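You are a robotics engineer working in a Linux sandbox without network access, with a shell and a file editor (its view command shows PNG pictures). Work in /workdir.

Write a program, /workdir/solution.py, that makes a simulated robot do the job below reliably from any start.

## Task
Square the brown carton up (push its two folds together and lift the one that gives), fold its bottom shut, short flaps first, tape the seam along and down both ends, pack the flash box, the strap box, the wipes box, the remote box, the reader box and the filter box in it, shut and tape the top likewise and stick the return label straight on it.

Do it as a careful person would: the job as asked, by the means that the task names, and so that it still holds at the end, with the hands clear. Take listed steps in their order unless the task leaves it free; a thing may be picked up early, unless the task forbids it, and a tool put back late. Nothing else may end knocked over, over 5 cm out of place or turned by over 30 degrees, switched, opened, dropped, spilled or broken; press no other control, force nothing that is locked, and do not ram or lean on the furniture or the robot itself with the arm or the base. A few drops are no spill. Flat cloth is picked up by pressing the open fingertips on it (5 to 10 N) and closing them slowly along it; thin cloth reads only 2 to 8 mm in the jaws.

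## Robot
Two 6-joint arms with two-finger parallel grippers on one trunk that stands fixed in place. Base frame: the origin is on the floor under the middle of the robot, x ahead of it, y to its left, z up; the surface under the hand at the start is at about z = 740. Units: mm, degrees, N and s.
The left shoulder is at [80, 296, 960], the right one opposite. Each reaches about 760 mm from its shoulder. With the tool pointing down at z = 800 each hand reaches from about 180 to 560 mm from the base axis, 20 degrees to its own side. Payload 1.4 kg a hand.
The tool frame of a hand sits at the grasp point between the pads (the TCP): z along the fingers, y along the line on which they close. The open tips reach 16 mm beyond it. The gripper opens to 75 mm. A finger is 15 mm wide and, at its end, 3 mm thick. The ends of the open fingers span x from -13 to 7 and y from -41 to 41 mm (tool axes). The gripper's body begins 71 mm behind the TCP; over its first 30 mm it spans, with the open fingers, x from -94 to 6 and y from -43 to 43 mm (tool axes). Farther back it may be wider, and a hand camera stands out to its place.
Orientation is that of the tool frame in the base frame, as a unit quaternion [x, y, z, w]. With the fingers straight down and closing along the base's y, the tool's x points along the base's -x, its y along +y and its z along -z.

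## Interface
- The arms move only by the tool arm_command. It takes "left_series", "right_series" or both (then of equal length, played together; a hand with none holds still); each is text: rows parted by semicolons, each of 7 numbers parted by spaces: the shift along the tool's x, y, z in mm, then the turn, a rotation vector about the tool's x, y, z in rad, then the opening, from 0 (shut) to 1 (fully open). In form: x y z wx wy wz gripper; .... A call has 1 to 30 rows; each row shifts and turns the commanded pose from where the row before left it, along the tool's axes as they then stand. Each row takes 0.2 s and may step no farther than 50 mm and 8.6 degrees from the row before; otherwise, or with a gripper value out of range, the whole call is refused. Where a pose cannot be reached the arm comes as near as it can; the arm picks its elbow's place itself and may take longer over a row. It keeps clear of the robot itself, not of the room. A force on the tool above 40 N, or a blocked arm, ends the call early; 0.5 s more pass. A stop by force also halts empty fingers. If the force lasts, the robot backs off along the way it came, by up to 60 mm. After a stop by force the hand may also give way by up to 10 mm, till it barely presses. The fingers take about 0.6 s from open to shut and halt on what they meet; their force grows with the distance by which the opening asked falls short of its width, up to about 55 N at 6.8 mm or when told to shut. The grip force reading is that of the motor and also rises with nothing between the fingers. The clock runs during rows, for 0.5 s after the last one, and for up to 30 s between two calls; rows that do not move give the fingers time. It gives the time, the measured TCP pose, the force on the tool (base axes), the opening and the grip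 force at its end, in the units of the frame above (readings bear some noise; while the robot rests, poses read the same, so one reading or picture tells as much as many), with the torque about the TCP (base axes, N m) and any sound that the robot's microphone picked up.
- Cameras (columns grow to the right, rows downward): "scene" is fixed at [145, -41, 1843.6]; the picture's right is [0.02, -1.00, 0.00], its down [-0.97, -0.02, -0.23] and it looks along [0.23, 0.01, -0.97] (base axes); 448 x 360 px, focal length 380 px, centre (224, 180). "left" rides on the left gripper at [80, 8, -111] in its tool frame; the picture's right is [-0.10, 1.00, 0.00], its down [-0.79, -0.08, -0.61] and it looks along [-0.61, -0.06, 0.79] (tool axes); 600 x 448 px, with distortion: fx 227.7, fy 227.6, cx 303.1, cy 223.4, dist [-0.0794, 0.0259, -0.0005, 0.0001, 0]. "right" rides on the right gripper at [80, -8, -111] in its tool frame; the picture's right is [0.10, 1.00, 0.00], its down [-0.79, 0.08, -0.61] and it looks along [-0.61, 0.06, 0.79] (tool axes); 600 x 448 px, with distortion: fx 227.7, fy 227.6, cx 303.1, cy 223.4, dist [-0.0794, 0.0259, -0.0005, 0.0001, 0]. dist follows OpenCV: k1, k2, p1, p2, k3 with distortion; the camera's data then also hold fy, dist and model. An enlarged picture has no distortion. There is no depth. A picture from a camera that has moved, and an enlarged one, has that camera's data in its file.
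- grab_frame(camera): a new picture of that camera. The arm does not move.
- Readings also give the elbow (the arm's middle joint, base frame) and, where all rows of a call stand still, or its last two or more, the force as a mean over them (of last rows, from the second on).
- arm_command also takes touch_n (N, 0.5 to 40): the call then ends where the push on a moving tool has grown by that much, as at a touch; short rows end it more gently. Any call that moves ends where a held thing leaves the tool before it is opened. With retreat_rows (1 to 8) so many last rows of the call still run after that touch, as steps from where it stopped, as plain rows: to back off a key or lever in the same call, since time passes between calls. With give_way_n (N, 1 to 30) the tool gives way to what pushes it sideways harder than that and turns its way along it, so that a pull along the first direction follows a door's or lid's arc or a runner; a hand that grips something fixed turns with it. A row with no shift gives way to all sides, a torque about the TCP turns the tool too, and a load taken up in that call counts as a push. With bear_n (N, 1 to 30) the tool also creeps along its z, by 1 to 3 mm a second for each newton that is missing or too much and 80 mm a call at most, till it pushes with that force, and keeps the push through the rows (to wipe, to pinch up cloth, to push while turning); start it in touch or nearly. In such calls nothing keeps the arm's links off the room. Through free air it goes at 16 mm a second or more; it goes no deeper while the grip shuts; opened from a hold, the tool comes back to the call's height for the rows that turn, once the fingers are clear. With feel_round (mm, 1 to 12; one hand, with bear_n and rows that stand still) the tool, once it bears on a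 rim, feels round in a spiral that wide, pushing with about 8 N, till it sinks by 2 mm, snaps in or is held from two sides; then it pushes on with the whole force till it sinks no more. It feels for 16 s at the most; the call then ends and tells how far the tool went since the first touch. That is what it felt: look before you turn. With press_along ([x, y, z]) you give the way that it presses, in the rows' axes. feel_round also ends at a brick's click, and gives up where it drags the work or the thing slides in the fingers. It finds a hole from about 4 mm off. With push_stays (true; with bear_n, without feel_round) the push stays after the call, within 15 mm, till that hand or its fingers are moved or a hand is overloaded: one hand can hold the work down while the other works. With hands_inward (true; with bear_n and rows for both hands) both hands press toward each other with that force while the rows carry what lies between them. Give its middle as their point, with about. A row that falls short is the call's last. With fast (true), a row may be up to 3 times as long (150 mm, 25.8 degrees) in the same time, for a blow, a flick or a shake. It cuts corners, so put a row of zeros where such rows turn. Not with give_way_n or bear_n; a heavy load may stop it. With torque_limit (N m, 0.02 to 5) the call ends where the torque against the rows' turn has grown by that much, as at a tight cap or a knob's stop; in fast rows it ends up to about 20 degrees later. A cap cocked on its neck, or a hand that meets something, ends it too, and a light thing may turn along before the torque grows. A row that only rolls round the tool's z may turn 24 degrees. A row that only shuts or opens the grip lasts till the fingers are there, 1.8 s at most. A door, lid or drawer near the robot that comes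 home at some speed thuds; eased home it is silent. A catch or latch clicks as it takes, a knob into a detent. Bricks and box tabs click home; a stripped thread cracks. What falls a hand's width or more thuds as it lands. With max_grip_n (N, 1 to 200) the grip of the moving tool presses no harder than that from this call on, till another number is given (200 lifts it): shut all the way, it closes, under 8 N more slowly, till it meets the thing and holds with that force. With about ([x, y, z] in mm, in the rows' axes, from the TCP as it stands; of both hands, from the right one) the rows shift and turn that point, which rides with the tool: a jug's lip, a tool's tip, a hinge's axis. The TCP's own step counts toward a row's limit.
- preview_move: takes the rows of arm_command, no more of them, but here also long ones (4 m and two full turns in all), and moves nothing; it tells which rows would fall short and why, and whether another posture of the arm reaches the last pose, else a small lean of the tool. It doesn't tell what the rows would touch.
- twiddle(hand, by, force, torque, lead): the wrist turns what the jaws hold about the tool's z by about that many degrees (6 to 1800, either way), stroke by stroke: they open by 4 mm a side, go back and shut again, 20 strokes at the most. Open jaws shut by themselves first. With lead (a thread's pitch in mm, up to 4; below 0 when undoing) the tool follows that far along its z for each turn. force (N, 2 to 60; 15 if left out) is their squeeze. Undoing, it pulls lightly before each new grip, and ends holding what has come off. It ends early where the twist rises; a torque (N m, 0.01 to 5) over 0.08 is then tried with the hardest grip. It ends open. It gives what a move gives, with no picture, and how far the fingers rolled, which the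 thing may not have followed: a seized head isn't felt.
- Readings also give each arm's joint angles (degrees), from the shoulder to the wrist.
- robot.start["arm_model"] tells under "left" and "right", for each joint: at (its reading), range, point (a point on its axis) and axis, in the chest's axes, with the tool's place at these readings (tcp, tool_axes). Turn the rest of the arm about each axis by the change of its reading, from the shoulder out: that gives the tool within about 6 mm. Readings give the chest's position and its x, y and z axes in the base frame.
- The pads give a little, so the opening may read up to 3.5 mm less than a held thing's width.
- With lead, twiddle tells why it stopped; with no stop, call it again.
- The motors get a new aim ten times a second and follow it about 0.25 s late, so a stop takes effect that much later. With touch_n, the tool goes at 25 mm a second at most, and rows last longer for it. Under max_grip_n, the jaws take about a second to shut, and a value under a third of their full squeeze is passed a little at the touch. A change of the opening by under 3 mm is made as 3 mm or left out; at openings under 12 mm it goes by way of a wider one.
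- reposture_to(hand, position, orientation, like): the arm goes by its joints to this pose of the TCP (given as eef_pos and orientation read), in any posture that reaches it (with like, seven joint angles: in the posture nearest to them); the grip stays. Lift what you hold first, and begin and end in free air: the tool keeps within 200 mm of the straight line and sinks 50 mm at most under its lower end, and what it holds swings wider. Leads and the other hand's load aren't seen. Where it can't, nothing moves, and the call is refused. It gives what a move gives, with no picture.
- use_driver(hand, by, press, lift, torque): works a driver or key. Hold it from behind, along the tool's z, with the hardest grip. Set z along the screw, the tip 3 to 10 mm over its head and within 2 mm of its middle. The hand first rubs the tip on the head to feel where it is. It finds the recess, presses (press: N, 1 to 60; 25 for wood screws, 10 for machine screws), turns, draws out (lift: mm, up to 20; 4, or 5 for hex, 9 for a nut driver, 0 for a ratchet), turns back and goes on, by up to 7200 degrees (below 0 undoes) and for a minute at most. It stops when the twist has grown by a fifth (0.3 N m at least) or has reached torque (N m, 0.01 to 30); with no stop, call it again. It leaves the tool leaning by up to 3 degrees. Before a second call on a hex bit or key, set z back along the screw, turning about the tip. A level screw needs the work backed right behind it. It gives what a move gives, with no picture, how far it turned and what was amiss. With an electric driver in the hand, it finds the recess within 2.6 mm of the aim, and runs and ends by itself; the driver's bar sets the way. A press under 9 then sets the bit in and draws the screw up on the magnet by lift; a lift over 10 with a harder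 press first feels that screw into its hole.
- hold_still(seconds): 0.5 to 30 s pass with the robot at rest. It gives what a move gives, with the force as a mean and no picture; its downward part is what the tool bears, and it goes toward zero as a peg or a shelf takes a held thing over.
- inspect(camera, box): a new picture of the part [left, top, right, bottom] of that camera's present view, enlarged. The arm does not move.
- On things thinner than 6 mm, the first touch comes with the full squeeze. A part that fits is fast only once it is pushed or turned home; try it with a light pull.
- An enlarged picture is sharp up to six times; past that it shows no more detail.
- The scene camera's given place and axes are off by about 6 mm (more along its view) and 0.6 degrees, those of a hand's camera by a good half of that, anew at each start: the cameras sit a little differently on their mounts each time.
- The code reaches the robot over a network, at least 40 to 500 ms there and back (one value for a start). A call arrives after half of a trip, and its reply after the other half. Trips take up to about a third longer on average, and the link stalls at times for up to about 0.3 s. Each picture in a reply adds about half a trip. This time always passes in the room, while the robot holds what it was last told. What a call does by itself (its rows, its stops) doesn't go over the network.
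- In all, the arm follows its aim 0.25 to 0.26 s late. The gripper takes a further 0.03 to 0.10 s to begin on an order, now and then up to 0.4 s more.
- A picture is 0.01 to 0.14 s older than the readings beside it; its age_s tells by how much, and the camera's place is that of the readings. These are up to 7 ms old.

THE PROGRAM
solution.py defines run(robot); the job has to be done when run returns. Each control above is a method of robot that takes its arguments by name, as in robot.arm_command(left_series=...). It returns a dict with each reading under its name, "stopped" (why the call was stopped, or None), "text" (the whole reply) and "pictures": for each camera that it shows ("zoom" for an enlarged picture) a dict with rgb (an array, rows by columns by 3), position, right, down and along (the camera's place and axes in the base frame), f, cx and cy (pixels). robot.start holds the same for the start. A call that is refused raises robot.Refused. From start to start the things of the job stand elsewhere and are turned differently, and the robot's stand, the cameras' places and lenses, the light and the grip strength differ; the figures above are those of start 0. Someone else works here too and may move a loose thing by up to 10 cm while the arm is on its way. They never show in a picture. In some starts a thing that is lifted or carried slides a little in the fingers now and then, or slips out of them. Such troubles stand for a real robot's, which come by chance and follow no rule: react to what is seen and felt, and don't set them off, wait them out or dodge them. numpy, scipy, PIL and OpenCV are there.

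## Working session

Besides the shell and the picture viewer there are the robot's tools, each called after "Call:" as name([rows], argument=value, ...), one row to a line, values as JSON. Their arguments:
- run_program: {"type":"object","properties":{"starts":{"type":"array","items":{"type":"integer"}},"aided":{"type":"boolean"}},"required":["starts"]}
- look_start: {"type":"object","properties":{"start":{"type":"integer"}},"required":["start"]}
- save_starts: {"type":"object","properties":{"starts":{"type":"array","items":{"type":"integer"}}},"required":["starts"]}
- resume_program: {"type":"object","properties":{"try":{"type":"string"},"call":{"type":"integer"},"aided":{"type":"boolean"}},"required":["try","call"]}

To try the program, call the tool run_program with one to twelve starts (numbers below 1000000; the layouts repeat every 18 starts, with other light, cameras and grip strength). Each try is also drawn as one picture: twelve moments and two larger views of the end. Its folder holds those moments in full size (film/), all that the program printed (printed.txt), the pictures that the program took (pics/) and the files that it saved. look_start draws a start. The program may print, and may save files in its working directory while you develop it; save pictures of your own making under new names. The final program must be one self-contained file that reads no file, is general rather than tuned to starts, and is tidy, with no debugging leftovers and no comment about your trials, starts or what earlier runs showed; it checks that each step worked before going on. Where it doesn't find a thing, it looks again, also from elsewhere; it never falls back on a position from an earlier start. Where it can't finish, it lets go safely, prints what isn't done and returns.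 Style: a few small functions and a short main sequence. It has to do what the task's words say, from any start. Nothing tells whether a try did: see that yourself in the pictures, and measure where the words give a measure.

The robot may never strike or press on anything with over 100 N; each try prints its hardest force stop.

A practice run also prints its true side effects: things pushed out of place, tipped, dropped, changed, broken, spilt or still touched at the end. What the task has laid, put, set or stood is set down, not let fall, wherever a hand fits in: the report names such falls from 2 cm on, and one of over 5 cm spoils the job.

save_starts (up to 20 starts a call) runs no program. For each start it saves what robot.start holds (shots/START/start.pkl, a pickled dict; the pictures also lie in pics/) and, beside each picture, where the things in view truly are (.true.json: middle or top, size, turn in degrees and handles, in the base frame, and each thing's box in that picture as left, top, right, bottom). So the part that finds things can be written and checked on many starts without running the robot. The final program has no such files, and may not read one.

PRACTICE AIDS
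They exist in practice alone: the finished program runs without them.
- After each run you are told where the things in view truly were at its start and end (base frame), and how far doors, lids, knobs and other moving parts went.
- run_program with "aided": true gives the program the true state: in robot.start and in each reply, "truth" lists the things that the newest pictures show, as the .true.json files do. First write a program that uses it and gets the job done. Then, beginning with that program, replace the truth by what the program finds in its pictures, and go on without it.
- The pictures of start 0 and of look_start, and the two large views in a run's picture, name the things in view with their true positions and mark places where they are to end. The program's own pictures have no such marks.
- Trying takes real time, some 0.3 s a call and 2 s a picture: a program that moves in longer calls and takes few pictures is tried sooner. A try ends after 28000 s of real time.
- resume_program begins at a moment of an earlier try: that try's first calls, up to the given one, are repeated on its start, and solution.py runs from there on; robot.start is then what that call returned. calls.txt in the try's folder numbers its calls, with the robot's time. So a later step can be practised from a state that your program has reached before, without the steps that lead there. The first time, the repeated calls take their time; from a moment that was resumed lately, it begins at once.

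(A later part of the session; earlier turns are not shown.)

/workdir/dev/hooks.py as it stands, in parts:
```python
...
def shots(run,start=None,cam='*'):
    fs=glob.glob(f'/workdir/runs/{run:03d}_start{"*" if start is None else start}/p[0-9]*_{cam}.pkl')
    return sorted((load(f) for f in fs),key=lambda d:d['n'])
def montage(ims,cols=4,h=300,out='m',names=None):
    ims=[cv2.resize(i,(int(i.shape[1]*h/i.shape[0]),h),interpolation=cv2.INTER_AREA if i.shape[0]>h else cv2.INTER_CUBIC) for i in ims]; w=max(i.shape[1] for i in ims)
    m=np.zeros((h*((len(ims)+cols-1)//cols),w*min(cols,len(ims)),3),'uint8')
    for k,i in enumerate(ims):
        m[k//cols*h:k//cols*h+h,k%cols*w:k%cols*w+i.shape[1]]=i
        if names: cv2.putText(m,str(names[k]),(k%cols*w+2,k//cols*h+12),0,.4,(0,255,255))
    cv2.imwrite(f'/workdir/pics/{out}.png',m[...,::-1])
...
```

```bash
cd /workdir; grep '===' runs/108_start0/log.txt; cat dev/feas.py; cat tools/sm tools/ll; cat dev/cfg.json; nproc
```

```text
=== prepare call 122 t=184.6 cpu 22 wall 175
=== turn_gun call 144 t=221.2 cpu 25 wall 216
=== square call 177 t=289.5 cpu 27 wall 290
=== stand_up call 201 t=332.4 cpu 30 wall 337
=== shut_bottom call 223 t=391.8 cpu 33 wall 398
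=== turn_bottom call 242 t=424.6 cpu 34 wall 436
=== tape_bottom call 304 t=559.9 cpu 40 wall 655
=== flip_once call 327 t=603.5 cpu 43 wall 697
=== flip_again call 350 t=646.0 cpu 46 wall 741
=== pack0 call 377 t=691.6 cpu 47 wall 784
=== pack1 call 404 t=737.3 cpu 49 wall 827
=== pack2 call 431 t=781.7 cpu 51 wall 874
=== pack3 call 458 t=827.6 cpu 53 wall 927
=== turn_between call 477 t=860.9 cpu 55 wall 963
=== pack4 call 525 t=942.5 cpu 59 wall 1047
=== pack5 call 553 t=993.0 cpu 61 wall 1103
=== shut_top call 575 t=1055.7 cpu 63 wall 1173
=== turn_top call 595 t=1091.0 cpu 65 wall 1217
=== tape_top call 662 t=1245.6 cpu 71 wall 1502
=== shift call 685 t=1286.0 cpu 74 wall 1550
=== return_gun call 709 t=1320.7 cpu 75 wall 1582
=== take_label call 724 t=1344.9 cpu 76 wall 1603
"""plans the whole job on ideal arms for the known layouts"""
import sys; from hooks import *
T="""210,-80|425,270,0|400,5,0|336,-388,10|474,-510,0|635,-70,0; 180,24|397,374,-4|300,104,33|283,-233,5|478,-452,-3|634,55,-9; 220,-32|405,314,1|422,66,-22|317,-346,17|491,-486,-9|655,25,-14; 310,138|548,436,185|500,205,0|436,-188,10|574,-310,0|740,135,0; 305,-10|495,295,3|455,44,17|422,-310,5|555,-468,-9|765,20,-20; 175,-24|390,325,0|319,81,20|308,-333,15|447,-473,-14|615,2,-9; 262,-65|497,240,-4|424,-20,-9|400,-368,0|552,-544,-4|758,-2,-6; 258,96|447,425,13|409,137,1|373,-230,13|538,-394,0|753,105,1; 255,38|490,368,-3|405,108,-7|365,-275,12|484,-455,0|712,44,3; 352,-15|572,312,2|542,69,-15|488,-321,6|607,-470,6|840,12,-19; 250,130|465,470,0|409,175,19|423,-196,24|575,-355,-26|742,140,-9; 312,129|525,467,0|514,215,22|424,-158,7|620,-322,2|795,176,-10; 256,-4|480,325,0|397,62,19|415,-324,14|562,-472,-21|746,49,-12; 210,40|410,382,0|394,127,-3|334,-270,8|518,-456,34|688,30,0; 315,-14|530,324,0|535,66,-3|413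,-319,10|620,-481,7|770,-38,10; 165,34|383,372,-2|391,107,-9|300,-280,10|363,-448,9|655,55,13; 275,-24|470,315,4|500,48,-2|403,-330,4|540,-486,18|710,-29,7; 208,74|421,418,4|371,156,-4|338,-237,11|423,-415,23|657,94,7"""
LAY=[[Place(*(list(map(float,p.split(',')))+[0])[:3]) for p in l.split('|')] for l in T.split(';')]
for l in LAY: l[2]=l[2].moved(0,-75)
OFF=[(105,44),(105,-46),(-100,44),(-108,-46),(-5,-46),(0,44)]
class Fake:
    Refused=ValueError
    def __init__(s,st): s.start=st; s.p={h:Arm(h,st).reading for h in HANDS}; s.g={h:75 for h in HANDS}; s.t=0
    def read(s):
        r=dict(t=round(s.t,1),stopped=None)
        for h,(p,R) in s.p.items():
            q=inverse(p,R,SHOULDER[h]); k=SIDE[h]; r.update({h+'_eef_pos':list(p),h+'_orientation':Rotation.from_matrix(R).as_quat(),h+'_joint angles':[-k*q[0],q[1],0,q[2],q[3],90-k*q[4],-k*q[5]],h+'_wrist_force':[0,0,0.],h+'_gripper_width':max(s.g[h],s.hold if h==s.hand else 0),h+'_grip_force':0})
        return r
    hold=0; hand=None
    def arm_command(s,**k):
        for h in s.p:
            for row in k.get(h+'_series','').split(';'):
                if not row: continue
                v=vec(*row.split()); p,R=s.p[h]; s.p[h]=(p+R@v[:3],R@Rotation.from_rotvec(v[3:6]).as_matrix()); s.g[h]=75*v[6]
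                assert norm(v[:3])<=50 and np.degrees(norm(v[3:6]))<=8.6,('LONG ROW',h,v)
        s.t+=.8+.2*(max(k.get(h+'_series','').count(';') for h in HANDS)+1); return s.read()
    def hold_still(s,seconds): s.t+=seconds; return s.read()
class Dry(Job):
    def calibrate(s):
        for a in s.arms.values(): a.unsure=False
    def survey(s):
        for t,p in zip((TOP,TRAY,FLAT,GUN,FEEDER,LEAFLET),s.layout): s.note(t,p)
    def stays(s,name,near): return name!='label feeder' or s.right.aim.grip>0
    def check_grasp(s,*a): pass
    def expect(s,wanted,*o,why): s.note(wanted,s.places[wanted.name])
    def find(s,*forms,**k):
        t=forms[-1] if len(forms)==3 else forms[0]; p=s.places[t.name]; f=s.robot.robot
        if 'box' in t.name: p=s.layout[1].moved(*OFF[[b.name for b in BOXES].index(t.name)]).facing(0); f.hold,f.hand=box_size(t)[1],LEFT
        if 'gun' in t.name: f.hold,f.hand=21,RIGHT
        return s.note(t,p)
    def swivel(s,hand,*a): s.robot.robot.hold,s.robot.robot.hand=2.6,hand; return super().swivel(hand,*a)
    def steer(s,*a): pass
    def call(s,name,**k):
        r=super().call(name,**k); s.heard+='rip'*20+'snap'; return r
    def move(s,step=15,turn=7,left=(),right=(),**o):
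        p=dict(left=left,right=right); Q={h:a.solve(p[h] or [a.aim]) for h,a in s.arms.items()}
        def bad(k,v,lim,what):
            if v<s.worst.get(k,(lim,))[0]: s.worst[k]=(round(v),what+('*' if step==48 else ''))
        for h,a in s.arms.items():
            if p[h]:
                q=Q[h]; sl=slack(q); bad(h[0]+'j',sl.min(),4,'j%d'%sl.min(0).argmin())
                cl={n:s.clearance(h,q,p[h][0].grip,[m for m in [*s.blocks,*HANDS] if m!=n]).min() for n in s.blocks if n not in('carton','home','work') and not(n.endswith(' box') and 'pack' in name) and not(n=='tape gun' and ('gun' in name or 'tape' in name)) and not(n in('table','tray') and a.held) and not(n=='label feeder' and name=='take_label')}
                n=min(cl,key=cl.get); bad(h[0]+'c',cl[n],-3,n)
        n=max(map(len,Q.values())); g=ball_gaps(*(x for h in HANDS for x in balls(np.resize(Q[h],(n,6)),SHOULDER[h],0))); g2=ball_gaps(*(x for h in HANDS[::-1] for x in balls(np.resize(Q[h],(n,6)),SHOULDER[h],0)))
        bad('x',min(g[:,:7].min(),g2[:,:7].min()),10,'links'); bad('y',g.min(),-8,'hands')
        super().move(step,turn,left,right,**o)
if __name__=='__main__':
  os.makedirs('/tmp/dry',exist_ok=True); os.chdir('/tmp/dry')
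  for n in map(int,sys.argv[1:]):
    f=Fake(start(0)); j=Dry(Spy(f)); j.layout=LAY[n]; out=[]; t0=time.process_time()
    for _,step,*a in STEPS:
        j.worst={}; name=step.__name__+''.join(map(str,a))
        try: step(j,*a)
        except Failed as e: out.append(f'{name} FAILED {e}'); break
        p=j.places['tape gun' if name=='turn_gun' else 'carton']
        if j.worst or name in('turn_bottom','turn_gun','shift'): out.append(name+' %.0f,%.0f,%.0f'%p+''.join(f' !{h}:{a},{b}' for h,(a,b) in j.worst.items()))
    print(n,'t%.0f cpu%.0f'%(f.t,time.process_time()-t0),'; '.join(out),flush=True)
#!/bin/bash
# sm RUN...: short account of each start of these runs
for r in "$@"; do for d in /workdir/runs/$(printf %03d $r)_start*; do echo "== $(basename $d) last: $(grep '^===' $d/log.txt | tail -1 | cut -c5-) | $(grep -h ^CAL $d/log.txt | cut -d' ' -f2 | xargs) rej $(grep -c '^?' $d/log.txt)"
awk '/^===/{s=$2} /^(FAIL|EXC|MOVED|LIMIT)|out of reach|stopped/{print "  after " s ": " $0}' $d/log.txt | sed 's/  */ /g; s/ q\[[^]]*\]//' | cut -c1-${W:-190} | head -${N:-8}; done; done
#!/bin/bash
# ll [start] [from-pattern] [lines]: log of the newest run
sed 's/  */ /g; s/\[ /[/g; s/ \]/]/g; s/\. / /g; s/\.\]/]/g; s/ q\[[^]]*\]/'"${Q:+&}"'/' $(/workdir/tools/last $1)/log.txt | sed -n "/${2:-.}/,\$p" | grep -vE "${V:-travel}" | cut -c1-${W:-170} | head -${3:-60}
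{"until":"stick_label","peeks":[]}
2
```

Call:
resume_program(try="108_start0", call=724, aided=true)

```text
start 0: the program ran to its end; ended at 1424 s after 27 calls; force stops 0; side effects: none; picture: runs/109_start0/film.png
truly, at the start (base frame, mm): brown carton middle [400.0, 5.0, 742.0], turned -90.0 degrees; flash box middle [530.0, 314.0, 764.0], turned -90.0 degrees; brown carton inside top [355.0, 5.0, 818.0], turned -90.0 degrees; strap box middle [530.0, 224.0, 760.0], turned -90.0 degrees; wipes box middle [325.0, 314.0, 758.0], turned -90.0 degrees; remote box middle [317.0, 224.0, 757.0], turned -90.0 degrees; reader box middle [420.0, 224.0, 755.0], turned -90.0 degrees; filter box middle [425.0, 314.0, 754.0], turned -90.0 degrees; return label middle [474.0, -510.0, 815.0], turned -90.0 degrees; brown carton front bottom flap middle [311.0, 5.0, 742.0], turned to 0.0 degrees (shut 90.0, open 0.0); brown carton left bottom flap middle [315.0, 40.0, 748.0], turned to 0.0 degrees (shut 90.0, open 0.0); brown carton back bottom flap middle [311.0, -145.0, 751.0], turned to 0.0 degrees (shut 90.0, open 0.0); brown carton left wall middle [400.0, 40.0, 748.0], turned to 2.0 degrees (shut 90.0, open 0.0); brown carton back wall middle [400.0, -145.0, 751.0], turned to 178.0 degrees (shut 90.0, open 0.0); loan tray middle [425.0, 270.0, 746.0], turned -90.0 degrees; brown carton front top flap middle [489.0, 5.0, 742.0], turned to 0.0 degrees (shut 90.0, open 0.0)
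truly, at the end (base frame, mm): brown carton middle [381.0, 56.0, 792.0], turned 21.0 degrees; flash box middle [367.0, -71.0, 767.0], turned 110.0 degrees; brown carton inside top [408.0, -16.0, 748.0], turned 21.0 degrees; strap box middle [340.0, 0.0, 763.0], turned 112.0 degrees; wipes box middle [351.0, -9.0, 793.0], turned 104.0 degrees; remote box middle [373.0, -74.0, 800.0], turned 108.0 degrees; reader box middle [438.0, 40.0, 758.0], turned -73.0 degrees; filter box middle [472.0, -30.0, 757.0], turned -69.0 degrees; return label middle [410.0, -44.0, 845.0], turned -69.0 degrees; red tape gun middle [419.0, -359.0, 769.0], turned 10.0 degrees; label feeder middle [500.0, -510.0, 777.0], turned -90.0 degrees; loan tray middle [425.0, 270.0, 746.0], turned -90.0 degrees
truly, parts that move: brown carton front bottom flap turns from 90 (shut) to 0 (open) degrees: 0 at the start, -0.9 to 90.3 on the way, 90 at the end; brown carton left bottom flap turns from 90 (shut) to 0 (open) degrees: 0 at the start, 0 to 146.7 on the way, 89.7 at the end; brown carton back bottom flap turns from 90 (shut) to 0 (open) degrees: 0 at the start, -0.4 to 90.3 on the way, 90 at the end; brown carton left wall turns from 90 (shut) to 0 (open) degrees: 2 at the start, 2 to 135 on the way, 89.2 at the end; brown carton back wall turns from 90 (shut) to 0 (open) degrees: 178 at the start, 45 to 178 on the way, 90.8 at the end; brown carton front top flap turns from 90 (shut) to 0 (open) degrees: 0 at the start, -0.9 to 90.3 on the way, 90.2 at the end; brown carton left top flap turns from 90 (shut) to 0 (open) degrees: 0 at the start, -0.3 to 109.1 on the way, 89.9 at the end; brown carton back top flap turns from 90 (shut) to 0 (open) degrees: 0 at the start, -1.9 to 90.7 on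 the way, 90.2 at the end
```

```bash
cd /workdir; tools/ll 0 . 40; cat runs/109_start0/printed.txt
```

```text
RESTORED /workdir/runs/108_start0/s_take_label.pk miss 0.5
@725 stick_label/find carton [410.8 -14.3 21.5] in[409 -16 748] 21.0
GRASP@730 label [2 0 -6] [0 0 0] true-was [41.5 19.9 -37.6] true-now [37.3 16.1 -34.8] tilt 41 age 0
@732 stick_label/find carton [411.8 -12.3 21.5] btf=90 ftf=90 ltf=90 lw=89 rtf=90 in[409 -16 748] 21.0
#735 t=1360.4 stick_label l p[406 93.4 948] e[-2 0.7 2.5] F[0.2 -0.2 -0.5] w0.0 
#735 t=1360.4 stick_label r p[396.4 -52.5 965.9] e[-0.8 -1.1 0.4] F[-0.1 0.3 0.3] w0.0 
#736 t=1362.1 stick_label r p[395.2 -53.4 926.6] e[-2 -2 1.1] F[-0.3 -0.8 0.6] w0.0 
#737 t=1368.7 stick_label r p[378.9 -57.3 855.2] e[-0.6 1.1 3.7] F[1.4 0.2 1.1] w0.0 
#738 t=1375.0 stick_label l p[451.9 -23.9 845.8] e[-1.1 5.5 0.3] F[-0.1 -0.3 7.6] w0.0 
#739 t=1376.6 stick_label r p[379.1 -57.4 855.5] e[-0.4 1 2] F[0.1 0.8 -0.8] w11.2 
#740 t=1380.8 stick_label r p[343 -73.7 893.6] e[-3 -2.1 -1.9] F[1.1 -0.3 -1.2] w11.2 
#742 t=1394.2 stick_label l p[450.8 -17.2 854.9] e[-2.5 2.8 -2.6] F[0.1 0.1 0.4] w0.0 
#743 t=1400.9 stick_label l p[424.6 -35.6 859.4] e[0.4 2 1.9] F[0.5 0.1 -0.3] w0.0 
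#744 t=1407.7 stick_label l p[393.8 -54.2 860.9] e[-1.1 1.2 3.4] F[0 0.9 -0.7] w0.0 
#745 t=1414.5 stick_label l p[369.5 -26.1 888.8] e[-0.9 0.9 -5] F[0.4 -1.2 0.5] w0.0 
#746 t=1415.8 stick_label l p[366.6 -18.9 910.8] e[-1 1.1 -4.7] F[0.5 0.2 -0.1] w0.0 
@749 stick_label/find carton [410.8 -16.3 21] btf=90 ftf=90 lbf=90 ltf=90 lw=89 rtf=90 in[408 -16 748] 21.0
@749 stick_label label [421.9 -45.2 21] 
@750 stick_label/find label [412.4 -42.7 21.5] 
=== stick_label call 751 t=1423.4 cpu 3 wall 1289
```

View /workdir/runs/109_start0/film.png

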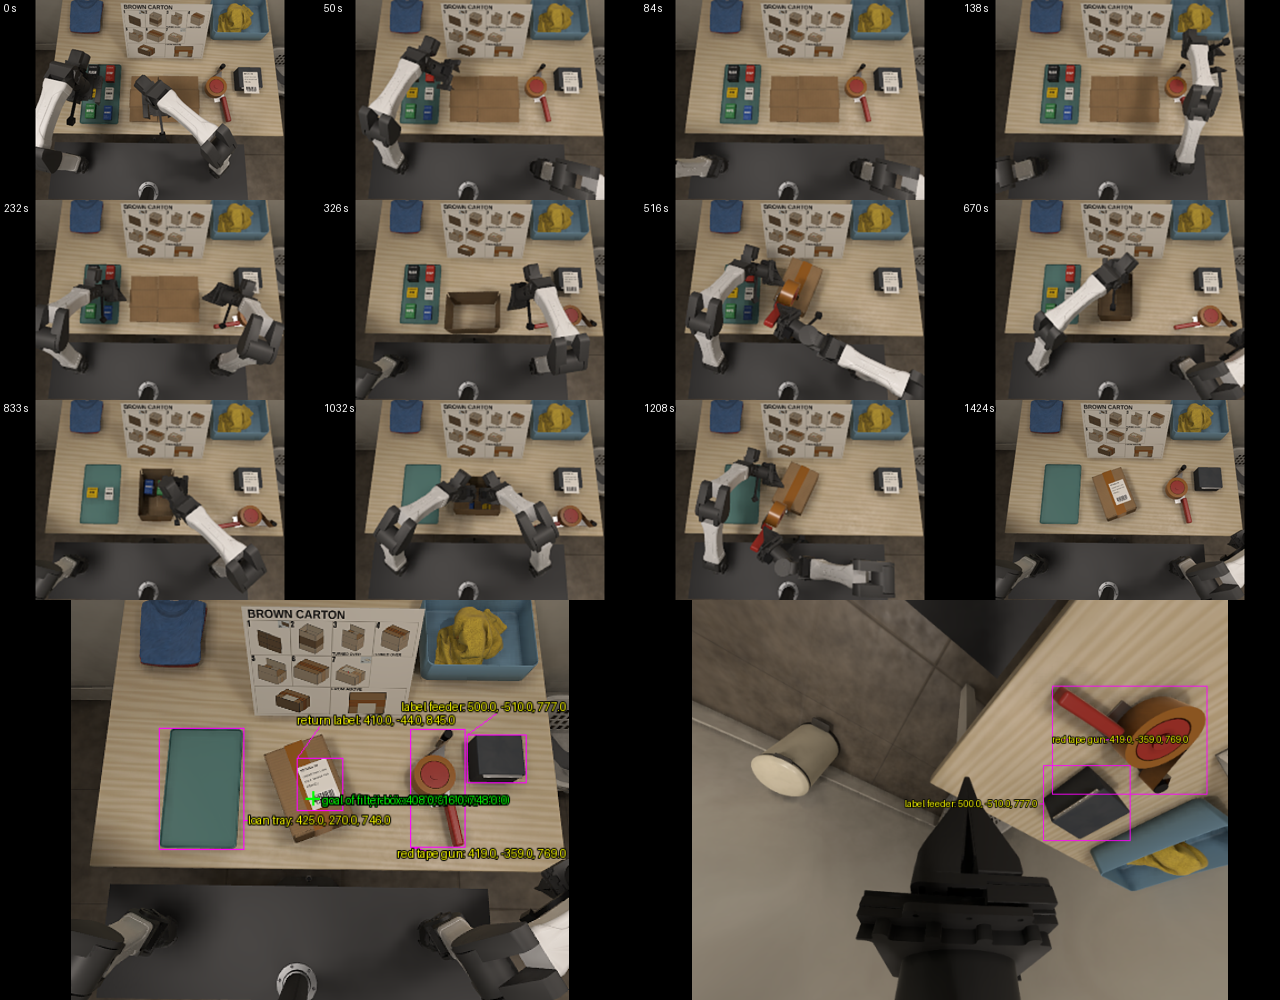

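```bash
cd /workdir; for s in 0 9; do echo == $s; sed 's/  */ /g; s/\[ /[/g; s/ \]/]/g; s/\. / /g; s/\.\]/]/g' runs/108_start$s/log.txt | sed -n '/=== turn_gun/,$p' | cut -c1-150 | head -42; done
```

```text
== 0
=== turn_gun call 144 t=221.2 cpu 25 wall 216
@145 square/approach/find carton [402.6 -69.4 0.5] off[2.6 0.6 0.5]
#146 t=227.1 approach/hover/travel l p[374.6 122.3 831.8] e[1.6 -1.1 1.8] F[-0.6 0.1 1.5] w0.0 q[-10 21 125 14 38 -24] 
#147 t=230.3 approach/hover/travel r p[377.5 -270.5 831.4] e[1 -0.9 1.4] F[-0.8 -0.4 0.7] w35.0 q[-19 15 132 15 -50 5] 
@151 square/approach/find carton [401.6 -69.4 0.5] off[1.6 0.6 0.5]
#152 t=233.7 square/approach l p[373.6 123.1 830.9] e[1.6 -0.3 0.9] F[0.6 0 1.1] w0.0 q[-10 21 125 14 38 -24] 
#152 t=233.7 square/approach r p[375.9 -269.4 830.5] e[0.4 0.2 0.5] F[-0.3 0.4 -0.7] w35.0 q[-19 15 133 15 -50 5] 
#153 t=238.8 square/approach l p[372.3 122.4 741.2] e[0.3 0.1 1.2] F[0.7 1 5.3] w0.0 q[-10 37 127 -5 38 -24] 
#153 t=238.8 square/approach r p[376.2 -271.3 741.8] e[0.7 -1.7 1.8] F[-0.3 -1.2 4.3] w34.7 q[-19 33 136 -6 -50 5] 
#158 t=242.6 square/steer r p[376.5 -269.7 747.6] e[1 -0.1 -1.1] F[0.7 -0.7 -1.2] w35.0 q[-19 31 136 -5 -50 5] 
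#159 t=243.5 square/steer r p[376.2 -270.3 748] e[0.7 -0.6 -1.8] F[-0.3 0.5 -0.6] w35.0 q[-19 31 136 -5 -50 5] 
#160 t=244.4 square/steer r p[375.2 -261.4 750.3] e[-0.2 0.2 0.5] F[0.5 -0.1 -0.8] w35.0 q[-18 30 137 -6 -50 7] 
#161 t=245.3 square/steer r p[376.6 -261.9 750] e[1.2 -0.2 1.7] F[0.2 -0.2 0.7] w35.0 q[-18 31 137 -7 -50 7] 
#162 t=246.3 square/steer r p[376.2 -261.8 749.5] e[0.8 -0.1 2.5] F[0.1 0.5 0.3] w35.0 q[-18 31 137 -7 -50 7] 
#163 t=247.2 square/steer r p[376.6 -257.9 748.5] e[1.2 -1.2 1.5] F[-0.4 -0.6 1] w35.0 q[-17 31 137 -9 -49 8] 
#164 t=248.1 square/steer r p[375.7 -251.8 746.7] e[0.4 -1.2 -0.3] F[0.4 -0.2 0.8] w35.0 q[-16 31 138 -11 -48 10] 
#165 t=249.0 square/steer r p[376.6 -252.4 748] e[1.2 -1.8 -1] F[0 0.9 1.2] w35.0 q[-16 30 138 -11 -49 10] 
#166 t=254.8 square l p[370.1 113.3 742.2] e[-2 -3.1 2.2] F[1 6.9 6.1] w0.0 q[-11 38 128 -6 39 -26] 
#166 t=254.8 square r p[380.9 -203.2 859.7] e[5.9 6.5 10.1] F[1.8 -5.6 2] w35.0 q[-7 7 138 4 -48 21] 
#167 t=260.8 square l p[370.3 114.1 741.3] e[-1.8 -2.2 1.3] F[0.1 0.7 4.6] w0.0 q[-11 38 128 -6 38 -26] 
#167 t=260.8 square r p[375.5 -82.3 889.2] e[1.6 -2.1 -2.4] F[0.7 0.2 9.5] w34.3 q[22 2 131 5 -21 43] 
#168 t=265.4 square l p[369.8 52.4 776.4] e[-2.8 -11 6.4] F[1 0 -0.9] w0.0 q[-20 33 126 -7 36 -36] 
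#168 t=265.4 square r p[367.9 -136.9 884.3] e[-6.5 0.7 -6.9] F[2 2.1 8.9] w34.3 q[12 -1 134 11 -28 35] 
#169 t=269.4 square l p[369.8 230.6 924.1] e[-1.4 0.2 -5.9] F[-1.4 -0.9 -1.9] w0.0 q[9 13 109 54 42 0] 
#170 t=272.9 square r p[371.5 -65.7 850.6] e[-2.1 -10 2.9] F[-4.5 -5.3 12.5] w35.0 q[32 10 124 12 -4 44] 
#172 t=280.9 square r p[374.6 -164.3 944.8] e[-0 -0.7 -3.7] F[-0.6 0.4 -0.7] w35.0 q[4 -6 126 25 -35 30] 
@172 square carton [401.4 -54.4 0.5] 
#173 t=283.5 withdraw/rest/travel l p[166.5 492.1 972.6] e[-1.9 1.6 -2.1] F[1 0.8 0.1] w0.0 q[60 -8 110 73 0 -3] 
#174 t=286.6 withdraw/rest/travel r p[173.6 -487.5 967.9] e[1.5 1.3 -2.1] F[-0.1 1.7 -0.4] w0.0 q[-60 -9 111 71 -1 5] 
@176 square/expect/find carton [400.4 -73.4 0] in[352 -73 818] -90.0
=== square call 177 t=289.5 cpu 27 wall 290
@178 stand_up/find carton [400.4 -73.4 0] in[352 -73 818] -90.0
@179 stand_up/tip/find carton [400.4 -73.4 0] in[352 -73 818] -90.0
@180 tip/approach/find carton [400.4 -73.4 0] in[352 -73 818] -90.0
#181 t=296.1 approach/hover/travel l p[389.4 74.6 904.6] e[-1 -3.6 -0.4] F[-1.1 1 0.4] w0.0 q[-32 -3 146 -23 0 -20] 
#182 t=300.0 approach/hover/travel r p[390.8 -225 904.3] e[0.4 -0.1 -0.7] F[2.1 -0.6 -0.2] w0.0 q[-4 -14 153 -13 -30 3] 
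@186 tip/approach/find carton [400.4 -73.9 0.8] lw=89 in[352 -73 818] -90.0
#187 t=303.6 stand_up/tip/approach l p[387.9 75.4 902.3] e[-0.6 -2.1 -2.7] F[-0.1 -0.3 -0.5] w0.0 q[-32 -3 147 -23 -1 -21] 
#187 t=303.6 stand_up/tip/approach r p[390.3 -224.5 903] e[-2.1 1 -2] F[-1.5 -0.2 -0.1] w0.0 q[-4 -14 153 -13 -31 2] 
#188 t=307.0 stand_up/tip/approach l p[388.8 58.2 839.8] e[0.1 -1.3 -0.2] F[-1 0.2 0.3] w0.0 q[-35 14 150 -43 -3 -22] 
#188 t=307.0 stand_up/tip/approach r p[392.7 -207.8 841] e[0.5 -0.3 1] F[0.1 0.6 -0.1] w0.0 q[0 3 160 -39 -28 5] 
#193 t=312.1 stand_up/tip l p[386.9 35.1 841.6] e[-2.1 -2.4 1.6] F[-2.3 9.4 1.3] w0.0 q[-39 16 147 -43 -6 -24] 
== 9
=== turn_gun call 143 t=224.8 cpu 24 wall 214
@144 square/approach/find carton [514.4 -6.3 -15.2] off[-8.2 -2.8 -0.2]
#145 t=231.5 approach/hover/travel l p[528.4 191.6 830.7] e[-0.1 1.6 0.7] F[1.6 -0.4 0.1] w0.0 q[-2 45 79 37 32 1] 
#146 t=235.3 approach/hover/travel r p[424.1 -191.7 831.5] e[-1 -2.5 1.5] F[0.1 -0.8 1.4] w35.1 q[0 11 142 -22 -32 37] 
@150 square/approach/find carton [514.4 -7.3 -15.2] off[-8.2 -3.8 -0.2]
#151 t=239.0 square/approach l p[528.6 191.6 830] e[0.1 2.6 -0] F[-2 -0.3 -0.1] w0.0 q[-2 45 79 37 32 1] 
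#151 t=239.0 square/approach r p[424.1 -192.4 830.8] e[-1.1 -2.2 0.8] F[-0.7 0.4 0.3] w35.1 q[0 11 142 -22 -32 37] 
#152 t=244.2 square/approach l p[529.1 189.6 742.3] e[0.9 1.7 2.3] F[-0.3 -0.3 4.7] w0.0 q[-2 54 83 23 32 1] 
#152 t=244.2 square/approach r p[423.4 -189.4 740.4] e[-1.8 0.8 0.4] F[-2.7 -1.7 6.6] w34.8 q[0 34 144 -46 -33 38] 
#157 t=248.2 square/steer r p[423.4 -190.3 744.4] e[-1.7 -0 -3.4] F[0.3 0 0.7] w35.1 q[0 33 144 -45 -33 38] 
#158 t=249.1 square/steer r p[424.7 -189.1 749.4] e[-0.4 1.2 -1.8] F[0.5 0.1 0.3] w35.1 q[0 32 144 -44 -33 38] 
#159 t=250.1 square/steer r p[424.1 -188.4 748.8] e[-1 1.8 -0.8] F[-0.3 0.6 -0.2] w35.1 q[1 32 144 -44 -33 38] 
#160 t=251.0 square/steer r p[424.5 -188.4 749.1] e[-0.7 1.9 0.5] F[0.3 -0.8 1.1] w35.1 q[1 32 144 -44 -33 38] 
#161 t=251.9 square/steer r p[424.8 -180.8 745.9] e[-2.4 1.7 -1.3] F[-0.3 -0.5 1] w35.1 q[2 32 144 -45 -32 39] 
#162 t=252.9 square/steer r p[424.9 -181.1 746.8] e[-2.3 1.4 -2.2] F[-0.5 -0.1 -0.5] w35.1 q[2 32 144 -45 -32 39] 
#163 t=253.8 square/steer r p[425.4 -176.8 746.6] e[-3.1 0.9 -2.5] F[-0.3 -0.3 -0.5] w35.1 q[3 32 143 -45 -31 39] 
#164 t=254.8 square/steer r p[425.2 -176.1 747] e[-3.3 1.5 -3.3] F[0.5 -0.4 -0.9] w35.1 q[3 32 143 -45 -31 39] 
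#165 t=255.7 square/steer r p[426.2 -172.7 747.1] e[-4 -0.8 -3.2] F[0.5 0.2 -1.3] w35.1 q[4 32 143 -45 -30 40] 
#166 t=261.5 square l p[525.9 182.4 742.6] e[-0.8 0.2 2.6] F[-1.1 7 7.1] w0.0 q[-2 54 84 22 33 0] 
#166 t=261.5 square r p[445.3 -120.7 859.6] e[4.4 11.7 10] F[0.8 -3.2 1] w35.1 q[12 12 135 -23 -27 46] 
#167 t=267.5 square l p[526.6 184.7 742.5] e[-0 2.6 2.5] F[-1.4 2.2 5.8] w0.0 q[-2 54 84 23 32 0] 
#167 t=267.5 square r p[461.7 -9.8 880.6] e[-13.2 -2.4 -11] F[-1.9 -0.4 12.2] w34.3 q[30 22 106 4 -8 54] 
#168 t=272.1 square l p[506.8 124.5 767.7] e[-5.9 -6.6 -2.3] F[1.6 1.6 -0.2] w0.0 q[-9 49 88 20 31 -8] 
#168 t=272.1 square r p[450.7 -65.7 879.4] e[-9.1 -2.8 -11.8] F[-2.4 -1.3 10.5] w34.6 q[24 15 116 2 -10 50] 
#169 t=276.1 square l p[557.8 291.3 929.3] e[1.2 -0.8 -0.7] F[-3 -1.3 -0.5] w0.0 q[10 58 31 79 35 15] 
#170 t=279.6 square r p[466.6 12.3 838.4] e[-14.8 -3.8 -9.3] F[-4 -2.8 5] w35.1 q[36 36 88 20 3 53] 
#172 t=287.7 square r p[451 -87.8 940] e[-2 0.2 -8.5] F[-1.6 1.1 0] w35.1 q[20 7 115 8 -16 49] 
@172 square carton [518.3 7.2 -15.2] 
#173 t=291.5 withdraw/rest/travel l p[170.5 492.3 974.4] e[2.1 0.9 1] F[0.5 1.4 -0.2] w0.0 q[60 -8 109 71 0 -1] 
#174 t=295.2 withdraw/rest/travel r p[199.5 -486.7 970.4] e[23.1 7.8 3] F[1.8 0.6 1.9] w8.6 q[-60 -9 111 66 -9 -1] 
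?176 square/expect/find carton rejected [174.3 31.2 -21.2] ['0.24/-0.03']
?177 expect/find/seek carton rejected [186.3 45.2 59] ['0.78/-0.04']
#178 t=300.4 seek/rest/travel l p[4.7 515.3 973.1] e[3.7 1.8 -0.3] F[-0.4 0.1 0.3] w0.0 q[104 -8 110 71 0 -2] 
#179 t=303.0 seek/rest/travel r p[21.8 -514.3 967.1] e[12.8 2.4 -0.3] F[1.9 -0.3 -0.6] w3.1 q[-105 -9 111 68 -6 -1] 
?181 expect/find/seek carton rejected [156.3 73.2 123.2] ['0.63/-0.02']
#182 t=310.4 seek/hand_view/travel l p[436 81.2 1059.5] e[-1.3 0.8 0.4] F[-1.4 0.3 -0.6] w74.9 q[-21 4 90 48 9 -85] 
?184 expect/find/seek carton rejected [1005.3 3.2 -12.2] ['0.40/-0.70', '0.82/-0.68']
#185 t=315.8 seek/hand_view/travel l p[374 206.3 1017.1] e[2.8 0.9 0.2] F[1.6 0.1 1.1] w74.9 q[8 -4 110 57 33 -76] 
?187 expect/find/seek carton rejected [248.3 -450.8 -53.2] ['0.44/0.52', '0.00/0.00']
#188 t=326.0 seek/hand_view/travel l p[395.4 67.8 997.3] e[1.6 -0.2 1.5] F[0.8 -0.4 -0.3] w74.9 q[-50 24 75 67 -28 38] 
#189 t=328.6 seek/hand_view/travel l p[344.1 -89.9 1060.2] e[0.9 0.1 1.2] F[-1 2.9 -1.9] w74.9 q[-75 36 60 72 -54 87] 
?191 expect/find/seek carton rejected [1094.3 -218.3 -1.2] ['0.01/-0.97', '0.50/-0.75']
```

```bash
cd /workdir; sed 's/  */ /g; s/\[ /[/g; s/ \]/]/g; s/\. / /g; s/\.\]/]/g' runs/108_start2/log.txt | grep -v '^#' | cut -c1-150 | head -70
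```

```text
@6 prepare/calibrate/survey table [218.5 -3 0] 
@6 prepare/calibrate/survey leaflet [669 52.5 -15] 
@6 prepare/calibrate/survey tray [413.7 325.7 0.8] off[8.7 11.7 -0.2]
@6 prepare/calibrate/survey carton [401.1 13.4 -21] off[7.2 17 1]
@6 prepare/calibrate/survey tape gun [327.8 -322.8 16] 
@6 prepare/calibrate/survey label feeder [502.5 -470.4 -8.5] off[11.5 15.6 0.5]
CAL 0.92 84 2284 [1 -2 1 -0.3 0.6 0.2] [0.3 -0 0 -0.9 0.1 1.6] [-2.8 -0.4 3.3] [-1.5 3.4 1.9] [-0.3 -0.2 0.1 -2.5 -2.7 -2.5] [4.7 1.1 -2.2] [-2 -1 2.7
@105 prepare/survey table [212.5 -9.5 0.2] 
@105 prepare/survey leaflet [662.3 42.5 -13.8] 
@105 prepare/survey tray [405.7 318.3 1.8] off[0.7 4.3 0.8]
@105 prepare/survey carton [397.2 2.8 -23] off[3.3 6.3 -1]
@105 prepare/survey tape gun [325 -339.5 17.5] off[8 6.5 0.5]
@105 prepare/survey label feeder [500.3 -483.7 -8.8] off[9.3 2.3 0.2]
@106 prepare/find tray [406.7 320.8 1.8] off[1.7 6.8 0.8]
@107 prepare/find tape gun [325 -340 17.5] off[8 6 0.5]
@108 prepare/find label feeder [501.3 -479.2 -8.5] off[10.3 6.8 0.5]
@109 prepare/find carton [399.2 1.8 -21.5] off[5.3 5.3 0.5]
?110 prepare/find flash box rejected [490.7 188.8 13.8] ['0.00/0.00']
@111 prepare/find flash box [512 370.3 2.8] off[3 10.3 1.8]
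?112 prepare/find strap box rejected [334.7 428.8 13.8] ['0.00/0.00']
@113 prepare/find strap box [514.6 277.5 1.8] off[3.6 7.5 0.8]
?114 prepare/find wipes box rejected [382.7 464.8 37.8] ['0.00/0.00']
?115 prepare/find/seek wipes box rejected [305.7 363.4 2] ['0.93/0.35']
?119 prepare/find/seek wipes box rejected [305.7 363.2 2] ['0.93/0.35']
?122 prepare/find/seek wipes box rejected [282.7 380.7 3.5] ['0.92/-0.43', '0.93/0.42']
?125 prepare/find/seek wipes box rejected [310.7 377.7 -33] ['0.95/0.07', '0.93/0.23']
?128 prepare/find/seek wipes box rejected [305.2 365.7 -5] ['0.93/0.28', '0.95/0.04']
?129 prepare/find/seek wipes box rejected [313.6 373.3 -40] ['0.81/0.06']
@132 prepare/find wipes box [348.6 391.2 8.5] off[44.6 34.2 7.5]
?133 prepare/find remote box rejected [382.7 428.8 43.8] ['0.00/0.00']
?134 prepare/find/seek remote box rejected [313.2 287.4 -71.8] ['0.29/0.58']
@137 prepare/find remote box [300.6 271.3 1.5] off[2.6 5.3 0.5]
?138 prepare/find reader box rejected [394.7 428.8 25.8] ['0.00/0.00']
?139 prepare/find/seek reader box rejected [519.9 356.5 0] ['0.92/0.57']
?140 prepare/find/seek reader box rejected [519.9 354.5 0.2] ['0.93/0.58']
?144 prepare/find/seek reader box rejected [518.9 356.5 0.5] ['0.93/0.57', '0.41/0.17']
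?147 prepare/find/seek reader box rejected [513.9 364.5 13.5] ['0.93/0.47', '0.89/0.13']
?150 prepare/find/seek reader box rejected [521.9 356.5 -6] ['0.92/0.57', '0.96/0.10']
?151 prepare/find/seek reader box rejected [518.1 357.2 -3] ['0.81/0.60']
?154 prepare/find/seek reader box rejected [293.1 277.5 3.5] ['0.89/0.44']
?160 prepare/find/seek reader box rejected [302.5 273.2 8.5] ['0.90/0.13']
?168 prepare/find/seek reader box rejected [379 -314.2 -55.5] ['0.86/0.00']
@171 prepare/find reader box [218.8 450.2 24.8] off[-182.2 182.2 23.8]
@173 prepare/find filter box [405.9 364.8 1.2] off[1.9 6.8 0.2]
=== prepare call 174 t=298.8 cpu 36 wall 284
@175 take/approach/find tape gun [325 -340 18] off[8 6 1]
@179 take/approach/find tape gun [324.5 -342.5 18] off[7.5 3.5 1]
GRASP@190 tape gun [-1 0 -0] [-0 -1.5 0] true-was [-8.8 -1.1 -1.9] true-now [-8.6 -2.2 -0.5] tilt 2 age 0
@194 turn_gun/lay tape gun [258.9 -323.9 -80] off[12.9 1.1 1]
=== turn_gun call 196 t=334.3 cpu 38 wall 324
@197 square/approach/find carton [398.7 3.8 -21.5] off[4.8 7.3 0.5]
@203 square/approach/find carton [400.2 4.3 -21.5] off[6.3 7.8 0.5]
@210 square/approach/find carton [400.7 4.3 -22] off[6.8 7.8 0]
@218 square/approach/find carton [400.7 4.3 -22] off[6.8 7.8 0]
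FAIL do:1400 < square:1558 a hand was stopped
>> in[381 83 818] -112.0
@245 square/approach/find carton [398.2 3.3 -21.5] off[4.3 6.8 0.5]
@251 square/approach/find carton [400.7 4.3 -22] off[6.8 7.8 0]
FAIL do:1400 < approach:1436 < square:1555 a hand was stopped
>> in[381 83 818] -112.0
@260 square/approach/find carton [399.2 3.3 -21.8] off[5.3 6.8 0.2]
FAIL travel:425 < hover:1416 < approach:1429 < square:1555 the left arm was stopped on its way
>> in[381 83 818] -112.0
@265 square/approach/find carton [398.2 2.3 -21.8] off[4.3 5.8 0.2]
FAIL travel:425 < hover:1416 < approach:1429 < square:1555 the left arm was stopped on its way
>> in[381 83 818] -112.0
EXC travel:425 < hover:1416 < approach:1429 < square:1555 < attempt:1713 sol.Failed: the left arm was stopped on its way
```

```bash
cd /workdir; cat > /tmp/v.py <<'E'
import sys; sys.path.insert(0,'/workdir/dev'); from hooks import *
S={d['n']:d for d in shots(108,2)}
ims=[];names=[]
for n in (115,122,139,144):
    d=S[n]; ims+=[d['rgb'],PAL[d['v'].kinds]]; names+=[f"{n} {d['cam']}",'']
    print(n,d['wood'])
montage(ims,4,290,names=names)
E
python3 /tmp/v.py; sed 's/  */ /g; s/\[ /[/g; s/ \]/]/g; s/\. / /g; s/\.\]/]/g' runs/108_start2/log.txt | sed -n '/^#19[89]/,$p' | cut -c1-220 | head -44
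```

```text
115 [0.1 0.2]
122 [0.1 0.1]
139 [0.1 0.2]
144 [0.1 0.1]
#198 t=339.7 approach/hover/travel l p[447.6 193.8 831] e[-1.4 2.4 1] F[-2.1 0.2 0.8] w0.0 q[-2 34 96 40 36 10] 
#199 t=343.6 approach/hover/travel r p[303.2 -174 829.1] e[-1.7 0.3 -0.9] F[-0.7 -0.4 1.4] w35.1 q[8 -6 154 0 -22 44] 
@203 square/approach/find carton [400.2 4.3 -21.5] off[6.3 7.8 0.5]
#204 t=347.5 square/approach l p[450.5 193.7 831.4] e[-0 1.8 1.4] F[-1.2 0.6 -0.7] w0.0 q[-2 35 96 40 36 10] 
#204 t=347.5 square/approach r p[302.5 -173.5 828.5] e[-4 0.3 -1.5] F[-0.5 -0.1 -1.5] w35.1 q[8 -6 154 1 -22 44] 
#205 t=351.3 square/approach l p[451.1 193.1 764.9] e[-0 -0 -0] F[0.1 -1 0.4] w0.0 q[-2 43 99 29 36 10] stopped in row 8 (right hand): the force on the tool changed by as muc 
#205 t=351.3 square/approach r p[316.2 -159.5 784.9] e[0 0 0] F[-0.4 0.6 -0.3] w35.1 q[7 13 158 -22 -25 45] stopped in row 8 (right hand): the force on the tool changed by as muc 
#206 t=353.2 square/approach l p[448.3 193.2 827.7] e[-2.2 1.3 -2.3] F[0.1 -0.8 -0.8] w0.0 q[-2 35 96 40 36 10] 
#206 t=353.2 square/approach r p[305.9 -172.2 827.1] e[-0.6 1.6 -2.9] F[0.6 0.8 -1.2] w35.1 q[6 -4 154 -1 -25 44] 
@210 square/approach/find carton [400.7 4.3 -22] off[6.8 7.8 0]
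#211 t=358.2 approach/hover/travel l p[450.6 194 829.1] e[-0.6 2 -0.9] F[1.2 0 -0.7] w0.0 q[-2 35 96 40 35 10] 
#213 t=360.6 approach/hover/travel r p[304.9 -171.7 828.1] e[0.9 0.7 -1.9] F[0.1 -0.2 0] w35.1 q[6 -4 154 -1 -26 44] 
@218 square/approach/find carton [400.7 4.3 -22] off[6.8 7.8 0]
#219 t=365.4 square/approach l p[450.2 191.9 828.7] e[-1 -0.1 -1.3] F[0.2 0.5 0.1] w0.0 q[-2 35 96 40 35 10] 
#219 t=365.4 square/approach r p[303.9 -172.2 829.4] e[-0.1 0.2 -0.6] F[0.1 0 -0.4] w35.1 q[7 -5 154 0 -24 44] 
#220 t=369.0 square/approach l p[452.3 190.3 763.9] e[1.4 -0.8 23.9] F[0.6 -0.8 -0.8] w0.0 q[-2 43 100 28 35 10] {'right hand out of reach, approached as far as the arm can': "row 7 (row 7: the arm would meet the robot's
#220 t=369.0 square/approach r p[317 -163.7 785.6] e[0 -0 -0] F[-0.2 0.2 0.1] w35.1 q[7 11 158 -21 -24 44] 
#225 t=373.2 square/steer r p[301 -173.1 802.7] e[-3 -0.7 -2.7] F[0.8 -0.7 -0.8] w35.1 q[7 1 157 -10 -24 44] 
#226 t=374.3 square/steer r p[301.3 -173.1 805.3] e[-2.6 -0.7 -2.7] F[-0.4 0.9 -0.4] w35.1 q[7 1 157 -9 -24 44] 
#227 t=375.3 square/steer r p[304.4 -165.9 808] e[-2.6 -1 -0] F[-1.4 -1 0.2] w35.1 q[8 1 156 -9 -23 45] 
#228 t=376.3 square/steer r p[305.4 -165.6 807.3] e[-1.5 -0.6 2] F[0.2 0.3 0] w35.1 q[8 1 156 -9 -23 45] 
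#229 t=377.3 square/steer r p[305.9 -165.5 804.9] e[-1.1 -0.5 1.5] F[0.6 -0.8 0.7] w35.1 q[8 2 156 -10 -23 45] 
#230 t=378.3 square/steer r p[305 -161.3 803.2] e[-3.8 -1 -0.2] F[-0.6 -0.1 -0.3] w35.1 q[10 3 156 -11 -23 46] 
#231 t=379.2 square/steer r p[304.9 -161.3 803.5] e[-3.9 -1 -2.1] F[0.4 0.1 -0.9] w35.1 q[10 2 156 -10 -23 46] 
#232 t=380.2 square/steer r p[305.8 -161.2 805.9] e[-3.1 -0.8 -1.5] F[-0.5 -0.1 -0.4] w35.1 q[10 2 156 -10 -23 46] 
#233 t=381.2 square/steer r p[306.9 -155.9 806.9] e[-4.2 -1.1 -0.5] F[-1 -0.6 -0.2] w35.1 q[11 2 155 -10 -22 47] 
#234 t=382.2 square/steer r p[307.8 -155.7 805.8] e[-3.3 -0.9 0] F[0.2 -0.3 0.8] w35.1 q[11 3 155 -10 -22 47] 
#235 t=389.1 square l p[418.5 152.5 770.2] e[-30 -33 30.2] F[0.4 -0.2 -0.4] w0.0 q[-6 43 101 30 42 7] 
#235 t=389.1 square r p[337.9 -102.4 860.8] e[15.3 23.9 24.6] F[-1.6 -1.4 0.4] w35.1 q[18 -1 148 -9 -22 55] 
FAIL do:1400 < square:1558 a hand was stopped
>> in[381 83 818] -112.0
#237 t=391.0 recover l p[424.2 148.9 803] e[5.6 -3.7 32.8] F[0.1 0.2 0] w10.0 q[-5 39 100 34 44 7] 
#238 t=393.8 recover l p[421.5 168.4 928.6] e[3.3 -0.8 29.8] F[-0.5 0.9 -1.2] w10.0 q[-3 28 87 61 44 11] 
#239 t=395.1 recover r p[347 -95.4 873.8] e[-1.6 -0.2 -1.4] F[0.4 1.3 -0.5] w45.1 q[18 -1 148 -9 -22 54] 
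#240 t=397.9 recover r p[335.4 -110.9 998.4] e[-1.3 -0.8 -3.1] F[-2 -0.1 -0.4] w45.1 q[16 -19 130 28 -24 52] 
#241 t=401.2 withdraw/rest/travel l p[173 499.5 986.7] e[4.3 5.1 15.8] F[0.4 -0.8 -0.8] w0.0 q[61 -5 104 77 3 0] 
#242 t=405.0 withdraw/rest/travel r p[169.4 -492.5 969.8] e[1.1 -0.5 -1.8] F[0.2 -0.2 -0.3] w0.0 q[-60 -8 110 74 2 2] 
@245 square/approach/find carton [398.2 3.3 -21.5] off[4.3 6.8 0.5]
#246 t=411.4 approach/hover/travel l p[450.8 188.2 865.9] e[2.5 -2.7 35.9] F[0.8 0.3 0.2] w0.0 q[-2 31 94 44 38 9] 
#247 t=415.2 approach/hover/travel r p[304.1 -175.9 830] e[-0.1 -1.2 -0] F[1.8 -0.8 -0.6] w35.1 q[7 -6 154 1 -23 43] 
@251 square/approach/find carton [400.7 4.3 -22] off[6.8 7.8 0]
#252 t=419.4 square/approach l p[456.1 188.9 864.7] e[3.7 -2.6 34.7] F[-0.7 -0.7 -0.2] w0.0 q[-1 32 92 45 38 10] 
#252 t=419.4 square/approach r p[303.9 -173.9 829.8] e[-1.3 -1 -0.2] F[1.2 0.2 -0.4] w35.1 q[7 -6 154 1 -23 44] 
#253 t=423.0 square/approach l p[460.1 185.1 800.6] e[8.1 -5.5 60.6] F[-1.1 0.9 0.9] w0.0 q[-2 40 96 33 38 10] {'right hand out of reach, approached as far as the arm can': "row 7 (row 7: the arm would meet the robot's b
```

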